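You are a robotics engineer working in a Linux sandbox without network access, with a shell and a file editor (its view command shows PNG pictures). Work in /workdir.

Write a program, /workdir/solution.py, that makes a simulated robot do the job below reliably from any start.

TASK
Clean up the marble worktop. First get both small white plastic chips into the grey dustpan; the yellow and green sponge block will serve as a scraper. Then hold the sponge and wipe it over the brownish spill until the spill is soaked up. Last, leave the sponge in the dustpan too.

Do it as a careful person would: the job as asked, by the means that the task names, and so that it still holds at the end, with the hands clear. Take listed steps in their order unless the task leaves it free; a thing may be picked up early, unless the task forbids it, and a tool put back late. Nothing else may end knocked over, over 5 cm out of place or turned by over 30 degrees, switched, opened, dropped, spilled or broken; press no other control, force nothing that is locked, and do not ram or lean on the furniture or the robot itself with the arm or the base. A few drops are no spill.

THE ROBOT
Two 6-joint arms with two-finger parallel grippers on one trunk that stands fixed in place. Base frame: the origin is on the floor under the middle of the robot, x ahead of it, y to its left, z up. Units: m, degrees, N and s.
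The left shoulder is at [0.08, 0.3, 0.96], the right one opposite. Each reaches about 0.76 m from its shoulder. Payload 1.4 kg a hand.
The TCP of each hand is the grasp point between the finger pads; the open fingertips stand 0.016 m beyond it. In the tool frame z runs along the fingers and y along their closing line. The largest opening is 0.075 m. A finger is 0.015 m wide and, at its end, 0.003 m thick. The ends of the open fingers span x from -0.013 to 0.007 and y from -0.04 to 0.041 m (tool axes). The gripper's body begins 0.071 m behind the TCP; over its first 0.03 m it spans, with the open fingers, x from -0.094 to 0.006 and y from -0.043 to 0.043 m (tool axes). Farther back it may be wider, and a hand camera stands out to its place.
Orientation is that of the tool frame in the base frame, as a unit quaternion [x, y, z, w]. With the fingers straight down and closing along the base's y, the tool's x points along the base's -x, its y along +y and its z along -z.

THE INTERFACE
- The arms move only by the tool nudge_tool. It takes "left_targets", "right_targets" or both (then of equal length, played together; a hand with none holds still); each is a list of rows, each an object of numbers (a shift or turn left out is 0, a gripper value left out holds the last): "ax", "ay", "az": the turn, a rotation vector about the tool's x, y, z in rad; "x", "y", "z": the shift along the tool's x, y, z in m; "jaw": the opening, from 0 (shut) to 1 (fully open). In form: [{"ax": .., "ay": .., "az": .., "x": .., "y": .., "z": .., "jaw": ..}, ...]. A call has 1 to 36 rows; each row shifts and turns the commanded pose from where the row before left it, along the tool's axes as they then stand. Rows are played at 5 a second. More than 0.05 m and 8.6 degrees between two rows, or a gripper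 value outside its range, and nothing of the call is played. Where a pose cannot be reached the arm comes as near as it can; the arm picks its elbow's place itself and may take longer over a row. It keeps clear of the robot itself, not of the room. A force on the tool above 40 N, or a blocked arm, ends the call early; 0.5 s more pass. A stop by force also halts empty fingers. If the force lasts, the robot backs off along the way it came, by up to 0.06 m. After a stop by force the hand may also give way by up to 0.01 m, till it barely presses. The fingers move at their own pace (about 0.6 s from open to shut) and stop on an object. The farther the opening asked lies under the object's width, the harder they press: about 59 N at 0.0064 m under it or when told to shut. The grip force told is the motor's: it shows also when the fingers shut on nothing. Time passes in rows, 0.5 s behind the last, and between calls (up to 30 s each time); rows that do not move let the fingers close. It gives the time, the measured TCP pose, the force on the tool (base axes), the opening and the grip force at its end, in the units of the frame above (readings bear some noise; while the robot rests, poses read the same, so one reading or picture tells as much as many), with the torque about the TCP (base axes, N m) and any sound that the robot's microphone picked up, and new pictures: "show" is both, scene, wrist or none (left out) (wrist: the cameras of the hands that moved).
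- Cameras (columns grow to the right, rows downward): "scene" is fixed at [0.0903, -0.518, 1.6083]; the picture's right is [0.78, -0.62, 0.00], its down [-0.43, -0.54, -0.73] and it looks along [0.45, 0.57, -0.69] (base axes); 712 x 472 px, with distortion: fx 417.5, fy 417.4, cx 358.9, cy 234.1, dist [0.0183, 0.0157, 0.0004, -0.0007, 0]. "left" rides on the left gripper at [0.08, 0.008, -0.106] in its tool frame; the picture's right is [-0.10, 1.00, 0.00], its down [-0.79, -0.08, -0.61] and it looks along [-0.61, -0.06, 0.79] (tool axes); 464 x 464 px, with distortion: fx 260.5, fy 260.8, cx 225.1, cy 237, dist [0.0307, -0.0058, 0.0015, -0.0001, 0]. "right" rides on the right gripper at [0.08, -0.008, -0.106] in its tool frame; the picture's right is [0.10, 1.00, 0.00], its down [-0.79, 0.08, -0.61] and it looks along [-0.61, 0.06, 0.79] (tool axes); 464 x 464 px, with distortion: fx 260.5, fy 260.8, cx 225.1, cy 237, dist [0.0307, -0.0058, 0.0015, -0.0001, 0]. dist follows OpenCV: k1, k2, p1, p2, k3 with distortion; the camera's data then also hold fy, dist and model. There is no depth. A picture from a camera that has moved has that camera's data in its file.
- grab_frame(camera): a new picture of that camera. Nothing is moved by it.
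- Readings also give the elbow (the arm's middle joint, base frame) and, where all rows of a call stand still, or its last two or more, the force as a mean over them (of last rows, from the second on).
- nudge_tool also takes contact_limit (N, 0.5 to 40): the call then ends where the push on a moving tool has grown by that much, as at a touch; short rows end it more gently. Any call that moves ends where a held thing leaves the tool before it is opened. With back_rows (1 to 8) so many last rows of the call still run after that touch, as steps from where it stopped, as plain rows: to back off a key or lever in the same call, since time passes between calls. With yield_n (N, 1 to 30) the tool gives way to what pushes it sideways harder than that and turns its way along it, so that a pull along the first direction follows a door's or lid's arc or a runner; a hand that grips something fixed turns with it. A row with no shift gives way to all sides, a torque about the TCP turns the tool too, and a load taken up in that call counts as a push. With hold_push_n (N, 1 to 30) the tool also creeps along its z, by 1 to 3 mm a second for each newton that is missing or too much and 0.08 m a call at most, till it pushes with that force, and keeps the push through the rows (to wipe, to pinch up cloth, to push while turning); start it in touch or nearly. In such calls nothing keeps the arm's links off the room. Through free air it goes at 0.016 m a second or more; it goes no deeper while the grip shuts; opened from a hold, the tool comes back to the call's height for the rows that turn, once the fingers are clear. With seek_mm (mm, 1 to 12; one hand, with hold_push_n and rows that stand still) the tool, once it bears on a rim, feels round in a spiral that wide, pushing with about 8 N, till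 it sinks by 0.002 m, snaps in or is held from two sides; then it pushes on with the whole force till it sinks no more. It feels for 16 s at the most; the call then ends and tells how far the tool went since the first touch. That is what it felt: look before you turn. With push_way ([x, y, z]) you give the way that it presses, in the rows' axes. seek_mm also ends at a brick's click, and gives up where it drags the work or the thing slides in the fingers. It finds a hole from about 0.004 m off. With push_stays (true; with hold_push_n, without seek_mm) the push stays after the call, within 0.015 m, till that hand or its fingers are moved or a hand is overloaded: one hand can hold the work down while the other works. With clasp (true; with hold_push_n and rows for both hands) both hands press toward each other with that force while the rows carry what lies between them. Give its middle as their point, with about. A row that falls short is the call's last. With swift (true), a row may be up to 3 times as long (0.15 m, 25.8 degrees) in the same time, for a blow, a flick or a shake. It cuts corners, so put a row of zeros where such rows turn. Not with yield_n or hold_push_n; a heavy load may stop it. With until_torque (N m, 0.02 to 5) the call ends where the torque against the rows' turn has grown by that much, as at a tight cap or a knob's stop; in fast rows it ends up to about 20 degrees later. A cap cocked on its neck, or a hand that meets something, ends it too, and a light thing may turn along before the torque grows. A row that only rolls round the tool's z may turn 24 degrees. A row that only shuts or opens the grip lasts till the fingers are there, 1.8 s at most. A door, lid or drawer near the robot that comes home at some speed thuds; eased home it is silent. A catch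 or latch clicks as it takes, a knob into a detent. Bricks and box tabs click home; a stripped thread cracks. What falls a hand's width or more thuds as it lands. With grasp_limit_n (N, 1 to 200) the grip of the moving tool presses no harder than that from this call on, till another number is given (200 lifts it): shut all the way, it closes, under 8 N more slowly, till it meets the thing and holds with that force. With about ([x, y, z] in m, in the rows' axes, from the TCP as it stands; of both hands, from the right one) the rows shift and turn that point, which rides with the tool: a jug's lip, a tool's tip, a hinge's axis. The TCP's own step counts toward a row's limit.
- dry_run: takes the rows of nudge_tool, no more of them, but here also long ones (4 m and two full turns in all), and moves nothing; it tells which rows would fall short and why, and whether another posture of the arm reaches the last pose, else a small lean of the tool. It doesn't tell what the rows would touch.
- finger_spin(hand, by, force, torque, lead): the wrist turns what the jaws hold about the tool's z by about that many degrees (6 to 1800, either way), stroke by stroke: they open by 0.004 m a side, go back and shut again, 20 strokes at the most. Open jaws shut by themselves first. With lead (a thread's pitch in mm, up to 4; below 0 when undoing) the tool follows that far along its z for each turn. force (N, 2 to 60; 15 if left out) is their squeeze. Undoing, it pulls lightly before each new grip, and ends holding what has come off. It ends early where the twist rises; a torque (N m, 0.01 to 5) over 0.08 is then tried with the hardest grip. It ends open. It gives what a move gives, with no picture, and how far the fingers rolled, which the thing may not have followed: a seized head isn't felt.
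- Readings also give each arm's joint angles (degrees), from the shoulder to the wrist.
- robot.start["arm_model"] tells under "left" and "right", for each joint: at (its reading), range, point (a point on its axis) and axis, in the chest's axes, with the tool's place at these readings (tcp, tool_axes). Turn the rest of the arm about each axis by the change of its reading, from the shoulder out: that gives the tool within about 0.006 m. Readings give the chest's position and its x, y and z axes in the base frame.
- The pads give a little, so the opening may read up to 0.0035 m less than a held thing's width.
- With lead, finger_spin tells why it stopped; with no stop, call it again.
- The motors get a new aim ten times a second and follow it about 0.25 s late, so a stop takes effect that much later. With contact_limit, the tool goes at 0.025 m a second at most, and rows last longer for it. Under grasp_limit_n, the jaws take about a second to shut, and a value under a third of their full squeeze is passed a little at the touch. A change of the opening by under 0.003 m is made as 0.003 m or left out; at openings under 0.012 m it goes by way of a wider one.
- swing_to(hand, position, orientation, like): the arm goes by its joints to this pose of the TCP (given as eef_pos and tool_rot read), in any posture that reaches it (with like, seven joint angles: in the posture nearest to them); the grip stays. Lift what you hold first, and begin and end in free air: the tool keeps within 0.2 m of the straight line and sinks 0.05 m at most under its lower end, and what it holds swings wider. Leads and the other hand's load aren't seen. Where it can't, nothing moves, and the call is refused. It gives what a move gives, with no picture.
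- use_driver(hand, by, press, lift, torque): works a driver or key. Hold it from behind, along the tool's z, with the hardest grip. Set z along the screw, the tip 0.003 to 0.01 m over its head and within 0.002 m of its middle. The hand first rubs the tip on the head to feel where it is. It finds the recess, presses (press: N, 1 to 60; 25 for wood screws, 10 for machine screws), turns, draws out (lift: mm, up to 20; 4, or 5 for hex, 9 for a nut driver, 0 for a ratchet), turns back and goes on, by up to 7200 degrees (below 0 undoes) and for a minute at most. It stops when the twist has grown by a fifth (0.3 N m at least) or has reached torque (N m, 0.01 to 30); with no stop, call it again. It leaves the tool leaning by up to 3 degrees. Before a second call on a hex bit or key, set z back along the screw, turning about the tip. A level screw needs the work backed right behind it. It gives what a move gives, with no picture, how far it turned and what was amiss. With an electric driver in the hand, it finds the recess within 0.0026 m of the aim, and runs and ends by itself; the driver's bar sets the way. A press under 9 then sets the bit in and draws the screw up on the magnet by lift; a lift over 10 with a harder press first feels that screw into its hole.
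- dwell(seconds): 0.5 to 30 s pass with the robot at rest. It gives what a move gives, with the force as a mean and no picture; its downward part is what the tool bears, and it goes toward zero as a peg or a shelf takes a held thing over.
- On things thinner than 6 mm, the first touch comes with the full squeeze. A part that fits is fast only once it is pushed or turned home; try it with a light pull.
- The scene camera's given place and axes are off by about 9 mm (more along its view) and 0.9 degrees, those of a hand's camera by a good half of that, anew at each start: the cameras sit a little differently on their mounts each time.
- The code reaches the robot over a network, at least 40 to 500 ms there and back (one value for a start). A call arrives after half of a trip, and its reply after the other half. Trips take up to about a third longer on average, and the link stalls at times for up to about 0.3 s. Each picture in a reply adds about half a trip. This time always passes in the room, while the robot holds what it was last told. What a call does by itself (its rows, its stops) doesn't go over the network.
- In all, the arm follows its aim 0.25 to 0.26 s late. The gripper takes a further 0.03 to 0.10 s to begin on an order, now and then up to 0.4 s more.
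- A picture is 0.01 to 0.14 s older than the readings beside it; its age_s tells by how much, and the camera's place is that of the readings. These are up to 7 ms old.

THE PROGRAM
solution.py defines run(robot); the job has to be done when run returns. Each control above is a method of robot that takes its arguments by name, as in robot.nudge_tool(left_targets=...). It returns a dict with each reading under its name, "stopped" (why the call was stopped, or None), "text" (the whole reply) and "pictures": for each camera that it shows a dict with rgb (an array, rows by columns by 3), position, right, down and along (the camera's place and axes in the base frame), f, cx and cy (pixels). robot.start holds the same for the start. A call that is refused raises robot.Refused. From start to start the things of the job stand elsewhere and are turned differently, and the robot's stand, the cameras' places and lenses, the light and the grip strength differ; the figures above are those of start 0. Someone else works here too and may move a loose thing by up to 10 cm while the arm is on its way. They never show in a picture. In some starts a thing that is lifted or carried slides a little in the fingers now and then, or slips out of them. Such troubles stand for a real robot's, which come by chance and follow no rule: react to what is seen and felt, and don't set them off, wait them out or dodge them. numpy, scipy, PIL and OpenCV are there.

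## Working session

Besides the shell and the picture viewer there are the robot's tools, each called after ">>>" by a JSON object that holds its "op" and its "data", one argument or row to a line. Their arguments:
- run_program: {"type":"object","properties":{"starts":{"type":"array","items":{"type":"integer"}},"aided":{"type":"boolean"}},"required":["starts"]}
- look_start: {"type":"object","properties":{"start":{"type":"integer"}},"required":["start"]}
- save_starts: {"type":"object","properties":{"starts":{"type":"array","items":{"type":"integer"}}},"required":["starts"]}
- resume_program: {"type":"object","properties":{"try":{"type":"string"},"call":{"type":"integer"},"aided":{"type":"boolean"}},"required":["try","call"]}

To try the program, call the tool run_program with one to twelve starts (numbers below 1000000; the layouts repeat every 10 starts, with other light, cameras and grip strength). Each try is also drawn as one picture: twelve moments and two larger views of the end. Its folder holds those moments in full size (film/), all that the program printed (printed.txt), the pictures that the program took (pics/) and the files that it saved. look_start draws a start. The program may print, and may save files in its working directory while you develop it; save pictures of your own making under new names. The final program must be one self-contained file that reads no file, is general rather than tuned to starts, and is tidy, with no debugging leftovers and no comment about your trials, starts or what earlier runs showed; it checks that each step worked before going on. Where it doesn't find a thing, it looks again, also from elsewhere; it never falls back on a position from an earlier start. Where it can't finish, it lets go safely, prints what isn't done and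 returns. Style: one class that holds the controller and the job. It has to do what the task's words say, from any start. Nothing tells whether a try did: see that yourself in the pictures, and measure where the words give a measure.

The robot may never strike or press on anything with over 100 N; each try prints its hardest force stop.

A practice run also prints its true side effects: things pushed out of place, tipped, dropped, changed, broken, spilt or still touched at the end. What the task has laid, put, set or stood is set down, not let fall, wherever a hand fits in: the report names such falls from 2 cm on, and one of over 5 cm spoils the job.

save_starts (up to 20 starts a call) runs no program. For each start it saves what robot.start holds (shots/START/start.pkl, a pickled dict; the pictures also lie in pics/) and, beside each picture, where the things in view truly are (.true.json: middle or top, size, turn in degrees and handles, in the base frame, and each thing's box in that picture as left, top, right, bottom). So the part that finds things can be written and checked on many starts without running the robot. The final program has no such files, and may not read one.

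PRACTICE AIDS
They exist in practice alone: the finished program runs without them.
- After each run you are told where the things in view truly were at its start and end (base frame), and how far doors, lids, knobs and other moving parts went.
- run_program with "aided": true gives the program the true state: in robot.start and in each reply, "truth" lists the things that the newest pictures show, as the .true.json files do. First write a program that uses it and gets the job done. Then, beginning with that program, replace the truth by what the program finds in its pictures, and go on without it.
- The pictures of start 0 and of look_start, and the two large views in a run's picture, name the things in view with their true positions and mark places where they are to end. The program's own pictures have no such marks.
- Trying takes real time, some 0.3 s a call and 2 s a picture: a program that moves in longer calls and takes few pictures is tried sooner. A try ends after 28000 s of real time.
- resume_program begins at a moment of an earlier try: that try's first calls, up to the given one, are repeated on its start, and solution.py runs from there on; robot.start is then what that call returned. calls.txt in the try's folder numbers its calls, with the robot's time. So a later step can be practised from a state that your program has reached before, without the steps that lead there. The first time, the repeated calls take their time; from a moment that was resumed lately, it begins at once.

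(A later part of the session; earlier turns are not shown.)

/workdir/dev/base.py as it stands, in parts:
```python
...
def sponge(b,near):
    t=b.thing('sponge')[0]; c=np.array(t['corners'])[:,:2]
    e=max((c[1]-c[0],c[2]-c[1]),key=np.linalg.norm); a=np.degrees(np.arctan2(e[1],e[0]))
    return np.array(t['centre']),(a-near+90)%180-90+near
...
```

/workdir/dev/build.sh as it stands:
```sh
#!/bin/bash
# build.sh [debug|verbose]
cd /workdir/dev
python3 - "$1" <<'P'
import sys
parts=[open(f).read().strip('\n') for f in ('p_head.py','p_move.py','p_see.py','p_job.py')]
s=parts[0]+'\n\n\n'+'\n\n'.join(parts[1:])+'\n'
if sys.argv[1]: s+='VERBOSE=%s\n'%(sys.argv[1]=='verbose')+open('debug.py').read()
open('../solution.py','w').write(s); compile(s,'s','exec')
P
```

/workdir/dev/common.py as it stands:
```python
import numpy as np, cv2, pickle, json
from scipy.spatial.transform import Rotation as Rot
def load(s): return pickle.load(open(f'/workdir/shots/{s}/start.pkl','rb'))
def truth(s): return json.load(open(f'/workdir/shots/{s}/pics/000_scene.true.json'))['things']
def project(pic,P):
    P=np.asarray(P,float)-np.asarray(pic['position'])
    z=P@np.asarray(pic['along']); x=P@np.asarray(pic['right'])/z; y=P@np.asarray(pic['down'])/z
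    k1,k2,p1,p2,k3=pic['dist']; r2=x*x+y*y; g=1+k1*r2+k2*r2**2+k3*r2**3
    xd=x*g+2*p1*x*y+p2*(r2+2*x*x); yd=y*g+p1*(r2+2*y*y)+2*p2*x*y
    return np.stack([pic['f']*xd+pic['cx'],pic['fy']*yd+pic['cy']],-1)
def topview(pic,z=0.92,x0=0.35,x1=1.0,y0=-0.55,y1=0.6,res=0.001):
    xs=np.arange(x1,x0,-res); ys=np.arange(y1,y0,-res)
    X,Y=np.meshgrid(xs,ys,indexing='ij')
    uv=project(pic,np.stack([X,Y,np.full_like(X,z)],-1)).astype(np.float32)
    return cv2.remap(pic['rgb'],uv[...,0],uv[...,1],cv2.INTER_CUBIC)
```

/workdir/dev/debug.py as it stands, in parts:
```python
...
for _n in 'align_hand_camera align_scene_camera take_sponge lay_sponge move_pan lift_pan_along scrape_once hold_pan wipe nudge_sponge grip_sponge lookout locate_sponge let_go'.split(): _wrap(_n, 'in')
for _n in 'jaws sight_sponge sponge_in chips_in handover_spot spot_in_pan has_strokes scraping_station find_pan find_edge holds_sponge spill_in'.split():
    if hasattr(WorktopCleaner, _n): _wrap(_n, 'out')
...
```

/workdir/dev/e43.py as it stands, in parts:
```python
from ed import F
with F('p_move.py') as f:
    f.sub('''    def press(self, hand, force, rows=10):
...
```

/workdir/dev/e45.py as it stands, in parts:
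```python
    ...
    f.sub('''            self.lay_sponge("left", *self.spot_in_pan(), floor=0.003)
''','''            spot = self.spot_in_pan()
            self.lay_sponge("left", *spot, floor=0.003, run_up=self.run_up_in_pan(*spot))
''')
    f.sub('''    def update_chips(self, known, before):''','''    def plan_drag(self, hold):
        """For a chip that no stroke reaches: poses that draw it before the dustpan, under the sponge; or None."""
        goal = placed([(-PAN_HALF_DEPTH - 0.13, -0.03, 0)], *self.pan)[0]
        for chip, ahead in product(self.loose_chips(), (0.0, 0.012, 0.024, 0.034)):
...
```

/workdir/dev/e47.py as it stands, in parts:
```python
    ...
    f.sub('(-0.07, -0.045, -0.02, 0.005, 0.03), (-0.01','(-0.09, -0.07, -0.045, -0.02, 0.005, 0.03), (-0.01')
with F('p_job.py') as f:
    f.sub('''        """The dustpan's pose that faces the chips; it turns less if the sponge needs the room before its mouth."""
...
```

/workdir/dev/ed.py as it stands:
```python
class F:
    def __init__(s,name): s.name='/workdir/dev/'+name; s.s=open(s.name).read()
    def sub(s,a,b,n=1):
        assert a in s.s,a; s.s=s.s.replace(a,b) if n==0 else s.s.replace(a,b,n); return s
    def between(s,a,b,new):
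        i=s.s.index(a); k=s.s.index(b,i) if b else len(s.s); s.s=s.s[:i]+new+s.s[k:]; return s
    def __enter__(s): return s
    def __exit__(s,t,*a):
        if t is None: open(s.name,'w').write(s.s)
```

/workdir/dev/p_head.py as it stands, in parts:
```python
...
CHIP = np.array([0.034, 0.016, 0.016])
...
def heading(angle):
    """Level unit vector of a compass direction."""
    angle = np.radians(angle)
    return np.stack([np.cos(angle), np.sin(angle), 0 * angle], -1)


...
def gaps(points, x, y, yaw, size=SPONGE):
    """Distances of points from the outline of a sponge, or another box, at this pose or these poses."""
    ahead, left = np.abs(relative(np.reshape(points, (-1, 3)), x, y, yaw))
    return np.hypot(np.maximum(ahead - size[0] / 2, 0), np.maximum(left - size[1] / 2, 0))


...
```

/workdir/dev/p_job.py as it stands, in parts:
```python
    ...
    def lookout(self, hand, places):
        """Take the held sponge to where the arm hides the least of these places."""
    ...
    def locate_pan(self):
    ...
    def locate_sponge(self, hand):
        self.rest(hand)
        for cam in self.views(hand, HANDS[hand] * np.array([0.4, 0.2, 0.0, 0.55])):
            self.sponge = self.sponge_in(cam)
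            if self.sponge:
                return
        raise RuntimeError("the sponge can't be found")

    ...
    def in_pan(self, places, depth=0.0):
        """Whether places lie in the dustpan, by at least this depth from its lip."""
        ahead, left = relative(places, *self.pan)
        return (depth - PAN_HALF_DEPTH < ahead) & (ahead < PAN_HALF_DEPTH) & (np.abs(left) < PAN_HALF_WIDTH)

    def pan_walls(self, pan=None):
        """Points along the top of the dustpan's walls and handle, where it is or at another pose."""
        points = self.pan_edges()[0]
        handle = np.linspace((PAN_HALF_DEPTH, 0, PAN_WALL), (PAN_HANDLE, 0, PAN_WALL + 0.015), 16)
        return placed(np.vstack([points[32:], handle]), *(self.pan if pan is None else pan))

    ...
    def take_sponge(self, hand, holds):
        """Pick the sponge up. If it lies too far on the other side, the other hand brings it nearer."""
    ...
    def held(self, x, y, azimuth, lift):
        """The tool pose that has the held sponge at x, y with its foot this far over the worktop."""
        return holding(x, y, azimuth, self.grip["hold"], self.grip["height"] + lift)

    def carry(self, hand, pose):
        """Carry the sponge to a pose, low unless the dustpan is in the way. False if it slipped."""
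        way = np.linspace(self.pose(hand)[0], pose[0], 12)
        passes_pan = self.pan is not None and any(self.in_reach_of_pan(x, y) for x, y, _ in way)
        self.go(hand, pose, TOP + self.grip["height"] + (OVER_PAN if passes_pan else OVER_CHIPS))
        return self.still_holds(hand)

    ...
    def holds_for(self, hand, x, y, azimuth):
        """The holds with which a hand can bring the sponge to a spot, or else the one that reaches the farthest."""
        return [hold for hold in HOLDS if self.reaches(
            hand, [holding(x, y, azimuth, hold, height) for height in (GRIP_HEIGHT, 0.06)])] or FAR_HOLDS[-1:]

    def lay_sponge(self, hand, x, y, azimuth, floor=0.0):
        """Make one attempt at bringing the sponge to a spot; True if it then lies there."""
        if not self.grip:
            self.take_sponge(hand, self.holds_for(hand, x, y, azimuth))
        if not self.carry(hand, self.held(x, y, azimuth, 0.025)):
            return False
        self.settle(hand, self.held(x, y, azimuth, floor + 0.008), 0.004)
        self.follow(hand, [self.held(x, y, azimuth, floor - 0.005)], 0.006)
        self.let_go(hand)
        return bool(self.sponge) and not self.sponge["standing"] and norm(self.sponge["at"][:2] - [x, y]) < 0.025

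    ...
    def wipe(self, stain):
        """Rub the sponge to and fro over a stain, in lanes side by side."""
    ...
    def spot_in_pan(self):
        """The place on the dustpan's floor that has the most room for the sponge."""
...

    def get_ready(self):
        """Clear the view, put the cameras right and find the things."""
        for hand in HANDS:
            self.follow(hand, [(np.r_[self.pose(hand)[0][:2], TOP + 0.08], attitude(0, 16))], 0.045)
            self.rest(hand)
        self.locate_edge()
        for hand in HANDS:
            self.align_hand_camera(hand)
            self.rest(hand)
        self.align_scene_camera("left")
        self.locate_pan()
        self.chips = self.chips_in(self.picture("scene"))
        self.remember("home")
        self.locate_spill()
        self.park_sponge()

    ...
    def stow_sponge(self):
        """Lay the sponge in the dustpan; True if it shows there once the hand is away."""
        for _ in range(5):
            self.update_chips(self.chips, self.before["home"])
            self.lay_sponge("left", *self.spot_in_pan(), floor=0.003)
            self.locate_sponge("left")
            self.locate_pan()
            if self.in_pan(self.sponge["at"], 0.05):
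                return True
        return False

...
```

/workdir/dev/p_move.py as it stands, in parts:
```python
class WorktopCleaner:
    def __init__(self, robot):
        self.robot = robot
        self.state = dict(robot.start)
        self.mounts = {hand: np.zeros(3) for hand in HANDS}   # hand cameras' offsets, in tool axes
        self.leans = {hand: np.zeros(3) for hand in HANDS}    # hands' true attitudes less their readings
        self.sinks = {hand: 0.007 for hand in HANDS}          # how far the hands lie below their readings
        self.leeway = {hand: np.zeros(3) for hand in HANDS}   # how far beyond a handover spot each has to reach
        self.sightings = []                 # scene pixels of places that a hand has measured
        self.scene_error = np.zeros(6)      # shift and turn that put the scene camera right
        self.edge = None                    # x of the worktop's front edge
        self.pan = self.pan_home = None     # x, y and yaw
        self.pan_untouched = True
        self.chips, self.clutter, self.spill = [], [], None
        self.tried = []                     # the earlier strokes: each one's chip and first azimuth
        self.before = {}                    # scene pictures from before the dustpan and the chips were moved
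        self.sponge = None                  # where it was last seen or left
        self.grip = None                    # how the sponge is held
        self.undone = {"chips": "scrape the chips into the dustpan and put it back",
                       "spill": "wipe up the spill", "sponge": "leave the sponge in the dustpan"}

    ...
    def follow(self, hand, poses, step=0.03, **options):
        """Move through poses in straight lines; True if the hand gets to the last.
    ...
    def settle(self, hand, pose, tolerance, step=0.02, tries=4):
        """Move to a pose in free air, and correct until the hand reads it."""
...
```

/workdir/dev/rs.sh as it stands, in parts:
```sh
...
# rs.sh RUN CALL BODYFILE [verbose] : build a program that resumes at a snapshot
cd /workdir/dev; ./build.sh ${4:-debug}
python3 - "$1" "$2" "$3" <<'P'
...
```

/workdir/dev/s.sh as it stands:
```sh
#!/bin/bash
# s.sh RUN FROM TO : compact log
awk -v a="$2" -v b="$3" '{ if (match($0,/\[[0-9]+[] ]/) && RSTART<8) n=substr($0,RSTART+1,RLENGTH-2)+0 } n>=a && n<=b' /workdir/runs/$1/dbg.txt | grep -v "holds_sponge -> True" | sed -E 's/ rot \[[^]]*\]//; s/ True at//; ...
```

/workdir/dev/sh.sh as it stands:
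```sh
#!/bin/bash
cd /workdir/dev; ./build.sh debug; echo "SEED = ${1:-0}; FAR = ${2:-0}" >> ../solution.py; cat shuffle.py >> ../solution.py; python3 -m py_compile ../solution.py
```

```bash
cd /workdir/dev && cp p_job.py p_job.bak055 && cat rs.sh && cat > /tmp/e.py <<'E'
import sys; sys.path.insert(0,'/workdir/dev')
from ed import F
with F('p_job.py') as f:
    f.sub('''    def lay_sponge(self, hand, x, y, azimuth, floor=0.0):
        """Make one attempt at bringing the sponge to a spot; True if it then lies there."""
        if not self.grip:
            self.take_sponge(hand, self.holds_for(hand, x, y, azimuth))
        if not self.carry(hand, self.held(x, y, azimuth, 0.025)):
            return False
        self.settle(hand, self.held(x, y, azimuth, floor + 0.008), 0.004)
''','''    def lay_sponge(self, hand, x, y, azimuth, floor=0.0, run_in=0.0):
        """Make one attempt at bringing the sponge to a spot, low over its last way; True if it then lies there."""
        if not self.grip:
            self.take_sponge(hand, self.holds_for(hand, x, y, azimuth))
        landing = [x, y, azimuth] - run_in * heading(azimuth)
        if not self.carry(hand, self.held(*landing, 0.025)):
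            return False
        self.settle(hand, self.held(*landing, floor + 0.008), 0.004)
        if run_in:
            self.follow(hand, [self.held(*spot, floor + 0.003) for spot in (landing, (x, y, azimuth))], 0.008)
''')
    f.sub('''            self.lay_sponge("left", *self.spot_in_pan(), floor=0.003)
            self.locate_sponge("left")
            self.locate_pan()
            if self.in_pan(self.sponge["at"], 0.05):
''','''            spot = self.spot_in_pan()
            self.lay_sponge("left", *spot, floor=0.003, run_in=self.run_in(spot))
            self.locate_sponge("left")
            self.locate_pan()
            if self.in_pan(self.sponge["at"], 0.05) and not self.sponge["standing"]:
''')
    f.sub('''    def get_ready(self):
''','''    def run_in(self, spot):
        """How far short of a spot the sponge must come down, to push the chips there aside and not lie on them."""
        lengths = np.arange(0, 0.071, 0.01)
        room = gaps(self.chips, *(spot - lengths[:, None] * heading(spot[2])).T).min(1, initial=1) - CHIP[0] / 2
        return lengths[np.argmax(np.minimum(room, 0.008))] if room[0] < 0.004 else 0.0

    def get_ready(self):
''')
E
python3 /tmp/e.py && sed -i "s/handover_spot spot_in_pan/handover_spot run_in spot_in_pan/" debug.py && for r in 11 1 101 111; do grep -n "wipe left\|\] wipe \|lookout left\|spot_in_pan\|spill_in" /workdir/runs/055_start$r/dbg.txt | tail -6 | cut -c1-120; done
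```

```text
#!/bin/bash
# rs.sh RUN CALL BODYFILE [verbose] : build a program that resumes at a snapshot
cd /workdir/dev; ./build.sh ${4:-debug}
python3 - "$1" "$2" "$3" <<'P'
import sys,pickle,base64
run,n,body=sys.argv[1],int(sys.argv[2]),sys.argv[3]
snap=pickle.load(open(f'/workdir/runs/{run}/snaps.pkl','rb'))[n]
from common import load
import os; s0=int(run.split('start')[1]); st=load(s0 if os.path.exists(f'/workdir/shots/{s0}') else s0%60)
keep={'arm_model':st['arm_model'],'scene':{k:v for k,v in st['pictures']['scene'].items() if k!='rgb'}}
s=open('../solution.py').read()
s+=f'''
import base64
_S=pickle.loads(base64.b64decode({base64.b64encode(snap)!r})); _K=pickle.loads(base64.b64decode({base64.b64encode(pickle.dumps(keep))!r}))
_init=WorktopCleaner.__init__
def _i(self,robot):
    robot.start=dict(robot.start); robot.start['arm_model']=_K['arm_model']; robot.start['pictures']={{'scene':_K['scene']}}
    _init(self,robot); self.__dict__.update(_S); robot.n={n}
WorktopCleaner.__init__=_i
'''+open(body).read()
open('../solution.py','w').write(s)
P
407:[394 630s] lookout left <(605, 3)>
412:[398] spill_in -> []  
413:[398 634s] wipe <(605, 3)>
429:[411 660s] lookout left <(605, 3)>
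434:[415] spill_in -> []  
437:[416] spot_in_pan -> [  0.583  -0.055 -33.25 ]  1.0s
472:[439 705s] lookout left <(626, 3)>
477:[443] spill_in -> []  
478:[443 710s] wipe <(626, 3)>
494:[456 736s] lookout left <(626, 3)>
499:[460] spill_in -> []  
502:[461] spot_in_pan -> [  0.588  -0.048 -30.   ]  
433:[420 640s] lookout left <(589, 3)>
438:[424] spill_in -> []  
439:[424 644s] wipe <(589, 3)>
454:[436 667s] lookout left <(589, 3)>
459:[440] spill_in -> []  
462:[441] spot_in_pan -> [0.591 0.014 0.5  ]  1.3s
391:[377 609s] lookout left <(617, 3)>
396:[381] spill_in -> []  
397:[381 613s] wipe <(617, 3)>
412:[393 638s] lookout left <(617, 3)>
417:[397] spill_in -> []  
420:[398] spot_in_pan -> [ 0.584  0.004 -2.75 ]  
```

```bash
cd /workdir/dev && cat > /tmp/body.py <<'E'
def _w(self):
    self.wipe(self.spill); self.lookout('left', self.spill)
    print(self.stow_sponge())
WorktopCleaner.work=_w
E
./rs.sh 055_start11 398 /tmp/body.py; for r in 101 111; do tail -22 /workdir/runs/055_start$r/dbg.txt | grep "TRUE\|chips_in\|spot_in\|find_pan" | cut -c1-140; done
```

```text
     TRUE sponge [0.596, 0.024, 0.967]   0.988
      TRUE sponge [0.599, 0.027, 0.947]   0.971
     TRUE corner [0.632, -0.037, 0.932] -94.0 0 [0.924, 0.94]
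     TRUE corner [0.617, -0.021, 0.932] 85.0 0 [0.924, 0.94]
[455] find_pan -> [ 0.622 -0.056  0.5  ]  
     TRUE sponge [0.584, 0.014, 0.963]   0.983
      TRUE sponge [0.593, 0.017, 0.947]   0.97
     TRUE corner [0.618, -0.053, 0.932] -104.0 90 [0.924, 0.94]
     TRUE corner [0.608, -0.026, 0.932] -7.0 0 [0.924, 0.94]
[413] find_pan -> [ 0.611 -0.067 -2.75 ]  
```

>>> {"op": "resume_program", "data": {
  "try": "055_start11",
  "call": 398,
  "aided": true
}}

```text
start 11: the program ran to its end; ended at 700 s after 38 calls; force stops 0; side effects: none; picture: runs/056_start11/film.png
truly, at the start (base frame, m): corner block middle [0.636, -0.285, 0.928], turned 59.0 degrees; dustpan middle [0.678, -0.06, 0.952], turned -180.0 degrees; corner block middle [0.546, -0.377, 0.928], turned 39.0 degrees; sponge middle [0.571, 0.269, 0.936]; work glove middle [0.796, 0.323, 0.929]; work glove middle [0.83, -0.23, 0.929]
truly, at the end (base frame, m): corner block middle [0.611, -0.028, 0.932], turned 120.0 degrees; dustpan middle [0.667, -0.053, 0.952], turned 178.0 degrees; corner block middle [0.622, -0.009, 0.932], turned 117.0 degrees; sponge middle [0.599, -0.058, 0.95]
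truly, parts that move: middle near drawer runner slides from 0 (shut) to 400 (open) mm: 0 at the start, 0 to 0 on the way, 0 at the end; worktop drill trigger slides from 0 (shut) to 7 (open) mm: -0 at the start, -0 to -0 on the way, -0 at the end
undone 2 {'take_sponge': 0, 'lay_sponge': 1, 'scrape_once': 0, 'lift_pan_along': 0, 'wipe ': 1, 'holds_sponge -> False': 0, 'locate_sponge': 1, 'nudge_sponge': 0} !! 0 ['Not done: wipe up the spill; leave the sponge in the dustpan.']
```

```bash
cd /workdir/dev && ./s.sh 056_start11 414 440; ls /workdir/runs/056_start11/pics | tail
```

```text
 T corner [0.597, -0.029, 0.932] 97.0 1 [0.924, 0.94]
 T dustpa [0.667, -0.053, 0.952] 178.0 0 [0.92, 0.984] C=[0.606 -0.051 0.952]
 T corner [0.612, -0.013, 0.932] 95.0 89 [0.924, 0.94]
 T sponge [0.572, 0.445, 0.993] 1.012
[415] find_pan -> [0.614 -0.047 -3.25] 
[415] chips_in -> ([0.602 -0.024 0.92], [0.618 -0.008 0.92]) 
[415] spot_in_pan -> [0.583 -0.055 -33.25] 1.0s
[415] run_in -> 0.07 
[415 665s] lay_sponge left 0.5834 -0.05531 -33.25
 [416] l [0.545 0.444 1.021] err [-1. 0. -0.] F [-1.1, -0.4, -3.2] w 0.0378
 [417] l [0.501 -0.003 1.029] err [-2. 0. 8.] F [-4.4, 4.6, -3.2] w 0.0378
 [418] l [0.504 -0.004 0.97] err [1. -2. -2.] F [5.4, -3.5, 2.0] w 0.0378
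 T sponge [0.531, -0.009, 0.961] 0.98
 [420] l [0.503 -0.003 0.954] err [0. -0. -5.] F [7.9, -5.3, 1.9] w 0.0378
 [421] l [0.503 -0.003 0.955] err [-0. 0. -4.] F [3.1, -2.2, -0.9] w 0.0378
 [422] l [0.561 -0.04 0.967] err [-0. 1. 13.] F [-10.9, 6.3, -4.0] w 0.0378
 [423] l [0.566 -0.044 0.958] err [4. -3. 12.] F [-11.9, 7.3, -1.7] w 0.0378
 [423 679s] let_go left
 [424] jaws -> 0.0748 
 [425] l False at [0.553 -0.035 0.97] err [0. -0. -25.] F [7.9, -4.3, 0.9] w 0.0748
 [426] l [0.55 -0.034 0.996] err [-2. 1. 1.] F [11.0, -8.5, 5.1] w 0.0748
 T sponge [0.589, -0.056, 0.952] 0.979
 [427] sight_sponge -> {at=[0.574 -0.079 0.943], yaw=-39.49, lean=[-0.325 0.265], standing=False, whole=True, misfit=0.003141, doubt=0.0084} 
 [428] l [0.552 -0.034 0.966] err [1. -1. 1.] F [6.4, -4.9, 2.3] w 0.0748
 [429] jaws -> 0.036 
 [430] jaws -> 0.075 
 [431] l [0.55 -0.033 1.004] err [-2. 1. 9.] F [-7.1, 4.8, -3.1] w 0.075
 T sponge [0.599, -0.058, 0.95] 0.976
 [432] sight_sponge -> {at=[0.581 -0.081 0.938], yaw=136.3, lean=[-0.269 0.251], standing=False, whole=True, misfit=0.002637, doubt=0.007255} 
[432 691s] locate_sponge left
 [433] l [0.55 -0.033 1.021] err [-0. 0. -4.] F [-10.5, 6.4, -5.3] w 0.075
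 [434] l [0.169 0.528 1.028] err [3. 1. 3.] F [0.3, -0.2, 1.1] w 0.075
 T corner [0.611, -0.028, 0.932] 120.0 1 [0.924, 0.94]
 T corner [0.622, -0.009, 0.932] 117.0 89 [0.924, 0.94]
 [435] sponge_in -> {at=[0.595 -0.054 0.92], yaw=-41.91, lean=[0. 0.], standing=False, whole=True, misfit=0.01814, doubt=0.01707} 
[436] find_pan -> [0.614 -0.047 -3.25] 
True
Not done: wipe up the spill; leave the sponge in the dustpan.
mounts {'left': array([-0.001, 0.002, -0.005]), 'right': array([0.006, 0.004, -0.006])} leans {'left': array([-0.781, 3.995, 0.646]), 'right': array([
468_left.json
468_left.png
476_left.json
476_left.png
481_left.json
481_left.png
484_scene.json
484_scene.png
485_scene.json
485_scene.png
```

```bash
cd /workdir/dev && cat > /tmp/e.py <<'E'
import sys; sys.path.insert(0,'/workdir/dev')
from ed import F
with F('p_job.py') as f:
    f.sub('''        if run_in:
            self.follow(hand, [self.held(*spot, floor + 0.003) for spot in (landing, (x, y, azimuth))], 0.008)
''','''        for spot in np.linspace(landing, (x, y, azimuth), round(run_in / 0.014) + 1)[1:]:
            self.follow(hand, [self.held(*spot, floor + 0.003)], 0.008)
''')
    f.sub('''        lengths = np.arange(0, 0.071, 0.01)
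        room = gaps(self.chips, *(spot - lengths[:, None] * heading(spot[2])).T).min(1, initial=1) - CHIP[0] / 2
        return lengths[np.argmax(np.minimum(room, 0.008))] if room[0] < 0.004 else 0.0
''','''        lengths = np.arange(0, 0.101, 0.01)
        way = (spot - lengths[:, None] * heading(spot[2])).T
        room = gaps(self.chips, *way).min(1, initial=1) - CHIP[0] / 2
        room[np.minimum.accumulate(gaps(self.pan_walls(), *way).min(1)) < 0.008] = -1
        return lengths[np.argmax(np.minimum(room, 0.03))] if room[0] < 0.003 else 0.0
''')
E
python3 /tmp/e.py && ./rs.sh 055_start11 398 /tmp/body.py
```

```text
(no output)
```

>>> {"op": "resume_program", "data": {
  "try": "055_start11",
  "call": 398,
  "aided": true
}}

```text
start 11: the program ran to its end; ended at 693 s after 37 calls; force stops 0; side effects: none; picture: runs/057_start11/film.png
truly, at the start (base frame, m): corner block middle [0.636, -0.285, 0.928], turned 59.0 degrees; dustpan middle [0.678, -0.06, 0.952], turned -180.0 degrees; corner block middle [0.546, -0.377, 0.928], turned 39.0 degrees; sponge middle [0.571, 0.269, 0.936]; work glove middle [0.796, 0.323, 0.929]; work glove middle [0.83, -0.23, 0.929]
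truly, at the end (base frame, m): corner block middle [0.596, -0.025, 0.932], turned 97.0 degrees; dustpan middle [0.666, -0.049, 0.952], turned 177.0 degrees; corner block middle [0.628, -0.018, 0.932], turned 61.0 degrees; sponge middle [0.592, 0.037, 0.94]
truly, parts that move: worktop drill direction switch slides from -4 (shut) to 4 (open) mm: 4 at the start, 4 to 4 on the way, 4 at the end; worktop drill trigger slides from 0 (shut) to 7 (open) mm: -0 at the start, -0 to -0 on the way, -0 at the end
undone 2 {'take_sponge': 0, 'lay_sponge': 1, 'scrape_once': 0, 'lift_pan_along': 0, 'wipe ': 1, 'holds_sponge -> False': 0, 'locate_sponge': 1, 'nudge_sponge': 0} !! 0 ['Not done: wipe up the spill; leave the sponge in the dustpan.']
```

```bash
cd /workdir/dev && ./s.sh 057_start11 415 450
```

```text
[415] find_pan -> [0.614 -0.047 -3.25] 
[415] chips_in -> ([0.602 -0.024 0.92]) 
[415] spot_in_pan -> [0.588 0.025 -3.25] 
[415] run_in -> 0.08 
[415 665s] lay_sponge left 0.588 0.02456 -3.25
 [416] l [0.545 0.444 1.022] err [-0. 0. 0.] F [-1.3, -0.4, -2.3] w 0.0378
 [417] l [0.48 0.03 1.029] err [-2. -1. 7.] F [-1.5, 2.0, -1.4] w 0.0378
 [418] l [0.483 0.029 0.971] err [1. -1. -1.] F [3.5, -3.2, 2.4] w 0.0378
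 T sponge [0.513, 0.038, 0.966] 0.986
 [420] l [0.482 0.031 0.957] err [-0. 1. -2.] F [1.4, -2.7, 1.2] w 0.0378
 [421] l [0.493 0.031 0.953] err [-2. 1. -0.] F [-3.5, 4.0, -1.4] w 0.0378
 [422] l [0.51 0.028 0.955] err [2. -1. 2.] F [-8.6, 7.2, -3.3] w 0.0378
 [423] l [0.522 0.028 0.954] err [-0. -0. 1.] F [-5.3, 3.8, -2.1] w 0.0378
 [424] l [0.536 0.028 0.953] err [1. 0. -0.] F [-6.0, 3.5, -2.8] w 0.0378
 [425] l [0.549 0.026 0.954] err [0. -0. 0.] F [-7.4, 6.2, -3.2] w 0.0378
 [426] l [0.562 0.025 0.954] err [-0. -1. 0.] F [-10.5, 6.1, -2.8] w 0.0378
 [427] l [0.565 0.025 0.947] err [2. -1. 2.] F [0.9, -1.4, 1.9] w 0.0378
 [427 681s] let_go left
 [428] jaws -> 0.0748 
 [429] l [0.563 0.025 0.996] err [-0. 0. 1.] F [-9.1, 6.7, -4.6] w 0.0748
 T sponge [0.592, 0.037, 0.94] 0.956
 [430] sight_sponge -> {at=[0.592 0.028 0.924], yaw=-3.91, lean=[0. 0.], standing=False, whole=True, misfit=0.0025, doubt=0.003} 
[430 684s] locate_sponge left
 [431] l [0.552 0.032 1.007] err [2. -0. -18.] F [-0.3, 0.4, -2.5] w 0.0748
 [432] l [0.549 0.033 1.031] err [-1. 0. 6.] F [7.3, -5.7, 3.3] w 0.0748
 [433] l [0.164 0.529 1.025] err [-1. 3. 0.] F [1.7, 0.8, 1.8] w 0.0748
 T corner [0.596, -0.025, 0.932] 97.0 1 [0.924, 0.94]
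 T dustpa [0.666, -0.049, 0.952] 177.0 0 [0.92, 0.984] C=[0.605 -0.046 0.952]
 T corner [0.628, -0.018, 0.932] 61.0 89 [0.924, 0.94]
 [434] sponge_in -> {at=[0.596 0.042 0.92], yaw=177.8, lean=[0. 0.], standing=False, whole=True, misfit=0.003722, doubt=0.003503} 
[435] find_pan -> [0.613 -0.043 -4.] 
True
Not done: wipe up the spill; leave the sponge in the dustpan.
mounts {'left': array([-0.001, 0.002, -0.005]), 'right': array([0.006, 0.004, -0.006])} leans {'left': array([-2.881, 2.211, 2.746]), 'right': array([
```

```bash
cd /workdir/dev && cat > /tmp/e.py <<'E'
import sys; sys.path.insert(0,'/workdir/dev')
from ed import F
with F('p_job.py') as f:
    f.sub('''        lengths = np.arange(0, 0.101, 0.01)
        way = (spot - lengths[:, None] * heading(spot[2])).T
        room = gaps(self.chips, *way).min(1, initial=1) - CHIP[0] / 2
        room[np.minimum.accumulate(gaps(self.pan_walls(), *way).min(1)) < 0.008] = -1
        return lengths[np.argmax(np.minimum(room, 0.03))] if room[0] < 0.003 else 0.0
''','''        lengths = np.arange(0, 0.091, 0.01)
        way = (spot - lengths[:, None] * heading(spot[2])).T
        room = np.minimum(gaps(self.chips, *way).min(1, initial=1) - CHIP[0] / 2, 0.012)
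        if room[0] > 0.008 and len(self.chips) == 2:
            return 0.0
        room[np.minimum.accumulate(gaps(self.pan_walls(), *way).min(1)) < 0.008] = -1
        return lengths[np.argmax(room + 0.01 * lengths)] * (room[0] > -1)
''')
E
python3 /tmp/e.py && ./rs.sh 055_start1 443 /tmp/body.py
```

```text
(no output)
```

>>> {"op": "resume_program", "data": {
  "try": "055_start1",
  "call": 443,
  "aided": true
}}

```text
start 1: the program ran to its end; ended at 771 s after 40 calls; force stops 0; side effects: none; picture: runs/058_start1/film.png
truly, at the start (base frame, m): corner block middle [0.636, -0.285, 0.928], turned 59.0 degrees; dustpan middle [0.678, -0.06, 0.952], turned -180.0 degrees; corner block middle [0.546, -0.377, 0.928], turned 39.0 degrees; sponge middle [0.571, 0.269, 0.936]; work glove middle [0.796, 0.323, 0.929]; work glove middle [0.83, -0.23, 0.929]
truly, at the end (base frame, m): corner block middle [0.655, -0.007, 0.932], turned 128.0 degrees; dustpan middle [0.674, -0.053, 0.952], turned -179.0 degrees; corner block middle [0.652, -0.03, 0.932], turned -52.0 degrees; sponge middle [0.594, -0.04, 0.941]
truly, parts that move: middle near drawer runner slides from 0 (shut) to 400 (open) mm: 0 at the start, 0 to 0 on the way, 0 at the end; worktop drill trigger slides from 0 (shut) to 7 (open) mm: -0 at the start, -0 to -0 on the way, -0 at the end; worktop drill direction switch slides from -4 (shut) to 4 (open) mm: 4 at the start, 4 to 4 on the way, 4 at the end
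undone 2 {'take_sponge': 0, 'lay_sponge': 1, 'scrape_once': 0, 'lift_pan_along': 0, 'wipe ': 1, 'holds_sponge -> False': 0, 'locate_sponge': 1, 'nudge_sponge': 0} !! 1 ['Not done: wipe up the spill; leave the sponge in the dustpan.']
```

```bash
cd /workdir/dev && ./s.sh 058_start1 459 490; cat > /tmp/body2.py <<'E'
def _w(self):
    self.robot.n = 435; self.grip = None; self.sponge = None
    self.locate_sponge('left'); self.locate_pan()
    print(self.stow_sponge())
WorktopCleaner.work=_w
E
./rs.sh 055_start11 398 /tmp/body2.py
```

```text
 [459] l [0.538 0.441 1.003] err [2. -2. -1.] F [8.5, 2.5, 3.4] w 0.0359
 T sponge [0.562, 0.442, 0.988] 1.008
 T corner [0.629, -0.011, 0.932] 102.0 0 [0.924, 0.94]
 T dustpa [0.674, -0.053, 0.952] -179.0 0 [0.92, 0.984] C=[0.613 -0.054 0.952]
 T corner [0.614, -0.017, 0.932] -78.0 0 [0.924, 0.94]
[461] find_pan -> [0.617 -0.048 0.] 
[461] chips_in -> ([0.632 -0.004 0.92], [0.617 -0.009 0.92]) 
[461] spot_in_pan -> [0.587 -0.048 -30.] 
[461] run_in -> 0.09 
[461 741s] lay_sponge left 0.5874 -0.04789 -30
 [462] l [0.537 0.441 1.026] err [-1. -1. 0.] F [-2.2, -0.8, -2.0] w 0.0359
 [463] l [0.481 0.015 1.031] err [-6. 5. 5.] F [-6.9, 4.4, -3.3] w 0.0359
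 [464] l [0.489 0.007 0.983] err [2. -3. 6.] F [1.5, -0.6, 3.1] w 0.0359
 T sponge [0.517, 0.004, 0.97] 0.991
 [466] l [0.485 0.009 0.957] err [-2. -1. -5.] F [1.4, -1.3, 2.1] w 0.0359
 [467] l [0.486 0.01 0.958] err [-1. 0. -5.] F [-1.5, -0.2, -0.5] w 0.0359
 [468] l [0.487 0.009 0.962] err [0. -1. -0.] F [4.1, -2.5, 0.9] w 0.0359
 [469] l [0.5 0.003 0.966] err [0. 0. 8.] F [-0.1, -0.7, 0.4] w 0.0359
 [470] l [0.514 -0.005 0.958] err [1. -0. -0.] F [-5.5, 3.0, -2.0] w 0.0359
 [471] l [0.526 -0.013 0.958] err [-0. -0. 1.] F [-6.9, 4.0, -2.7] w 0.0359
 [472] l [0.539 -0.021 0.959] err [-0. -1. 1.] F [-8.6, 4.7, -2.5] w 0.0359
 [473] l [0.552 -0.028 0.957] err [-0. -1. -0.] F [-12.4, 7.8, -4.1] w 0.0359
 [474] l [0.566 -0.035 0.958] err [1. -1. 0.] F [-11.1, 7.5, -4.6] w 0.0359
 [475] l [0.568 -0.037 0.954] err [3. -2. 4.] F [11.4, -7.8, 5.7] w 0.0361
 [475 760s] let_go left
 [476] jaws -> 0.0749 
 [477] l [0.554 -0.026 0.979] err [-0. 2. -16.] F [9.7, -7.0, 2.7] w 0.0749
 [478] l [0.553 -0.026 0.993] err [-2. 2. -2.] F [-0.9, 0.2, -1.7] w 0.0749
 T sponge [0.594, -0.04, 0.941] 0.958
 [479] sight_sponge -> {at=[0.593 -0.049 0.927], yaw=-30.23, lean=[0. 0.], standing=False, whole=True, misfit=0.00316, doubt=0.00378} 
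[479 763s] locate_sponge left
 [480] l [0.541 -0.018 1.025] err [1. -0. 0.] F [-0.3, -1.2, -2.5] w 0.0749
 [481] l [0.167 0.531 1.025] err [1. 4. 0.] F [2.1, 3.6, 3.0] w 0.0749
 T corner [0.655, -0.007, 0.932] 128.0 0 [0.923, 0.94]
 T corner [0.652, -0.03, 0.932] -52.0 0 [0.923, 0.94]
 [482] sponge_in -> {at=[0.598 -0.032 0.92], yaw=149.2, lean=[0. 0.], standing=False, whole=True, misfit=0.004413, doubt=0.004153} 
[483] find_pan -> [0.618 -0.048 -0.25] 
True
Not done: wipe up the spill; leave the sponge in the dustpan.
mounts {'left': array([-0. , 0.001, 0.001]), 'right': array([0.003, -0.001, -0.002])} leans {'left': array([-2.426, 2.848, 2.364]), 'right': array([6.
```

>>> {"op": "resume_program", "data": {
  "try": "055_start11",
  "call": 435,
  "aided": true
}}

```text
start 11: the program ran to its end; ended at 718 s after 8 calls; force stops 0; side effects: grout sponge tipped; picture: runs/059_start11/film.png
truly, at the start (base frame, m): corner block middle [0.636, -0.285, 0.928], turned 59.0 degrees; dustpan middle [0.678, -0.06, 0.952], turned -180.0 degrees; corner block middle [0.546, -0.377, 0.928], turned 39.0 degrees; sponge middle [0.571, 0.269, 0.936]; work glove middle [0.796, 0.323, 0.929]; work glove middle [0.83, -0.23, 0.929]
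truly, at the end (base frame, m): corner block middle [0.619, -0.016, 0.932], turned 97.0 degrees; dustpan middle [0.667, -0.053, 0.952], turned 178.0 degrees; corner block middle [0.635, -0.008, 0.932], turned 96.0 degrees; sponge middle [0.589, -0.052, 0.957]
truly, parts that move: worktop drill direction switch slides from -4 (shut) to 4 (open) mm: 4 at the start, 4 to 4 on the way, 4 at the end; worktop drill trigger slides from 0 (shut) to 7 (open) mm: -0 at the start, -0 to -0 on the way, -0 at the end
undone 2 {'take_sponge': 2, 'lay_sponge': 2, 'scrape_once': 0, 'lift_pan_along': 0, 'wipe ': 0, 'holds_sponge -> False': 0, 'locate_sponge': 1, 'nudge_sponge': 1} !! 0 ['Stopped: the sponge is out of reach.', 'Not done: wipe up the spill; leave the sponge in the dustpan.']
```

```bash
cd /workdir/dev && ./s.sh 059_start11 430 600 | grep -v "^ \[[0-9]*\] [lr] " | head -90
```

```text
[435 0s] locate_sponge left
 T corner [0.619, -0.016, 0.932] 97.0 1 [0.924, 0.94]
 T dustpa [0.667, -0.053, 0.952] 178.0 0 [0.92, 0.984] C=[0.606 -0.051 0.952]
 T corner [0.635, -0.008, 0.932] 96.0 89 [0.924, 0.94]
 T sponge [0.589, -0.052, 0.957] 0.989
 [438] sponge_in -> {at=[0.591 -0.047 0.92], yaw=135.3, lean=[0. 0.], standing=True, whole=True, misfit=0.01435, doubt=0.0135} 
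[439] find_pan -> [0.614 -0.047 -3.25] 
[440] find_pan -> [0.614 -0.047 -3.25] 
[440] chips_in -> ([0.624 -0.012 0.92], [0.64 -0.002 0.92]) 
[440] spot_in_pan -> [0.583 -0.055 -33.25] 
[440] run_in -> 0 
[440 705s] lay_sponge left 0.5834 -0.05531 -33.25
 [440 705s] take_sponge left ((45, 0.026))
 [440] handover_spot -> [0.531 0.03 0.] 
 [440 705s] lay_sponge right 0.5315 0.03 0
 [440 705s] take_sponge right ((42, 0.012), (45, 0.012), (45, 0.026))
 [440 705s] nudge_sponge right
 [442] sight_sponge -> {at=[0.595 -0.043 0.924], yaw=136.5, lean=[0. 0.], standing=True, whole=True, misfit=0.003665, doubt=0.006239} 
Stopped: the sponge is out of reach.
[443] r [0.172 -0.53 1.028] err [6. -4. 3.] F [2.2, -3.5, 3.5] w 0.075
Not done: wipe up the spill; leave the sponge in the dustpan.
mounts {'left': array([-0.001, 0.002, -0.005]), 'right': array([0.006, 0.004, -0.006])} leans {'left': array([-0.781, 3.995, 0.646]), 'right': array([
```

```bash
cd /workdir/dev && cat > /tmp/e.py <<'E'
import sys; sys.path.insert(0,'/workdir/dev')
from ed import F
with F('p_job.py') as f:
    f.sub('''        if room[0] > 0.008 and len(self.chips) == 2:
            return 0.0
        room[np.minimum.accumulate(gaps(self.pan_walls(), *way).min(1)) < 0.008] = -1
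        return lengths[np.argmax(room + 0.01 * lengths)] * (room[0] > -1)
''','''        free = np.minimum.accumulate(gaps(self.pan_walls(), *way).min(1)) > 0.008
        if not free[0] or (room[0] > 0.008 and len(self.chips) == 2):
            return 0.0
        return max(zip(room[free], lengths[free]))[1]
''')
    f.sub('''        """Make one attempt at bringing the sponge to a spot, low over its last way; True if it then lies there."""
''','''        """Make one attempt at bringing the sponge to a spot; True if it then lies there.

        With a run-in it comes down short of the spot and glides there, in short legs that keep it low.
        """
''')
with F('p_move.py') as f:
    f.sub('"leave the sponge in the dustpan"','"lay the sponge flat in the dustpan"')
E
python3 /tmp/e.py && ./sh.sh 7 1 && cp p_job.py p_job.bak060
```

```text
(no output)
```

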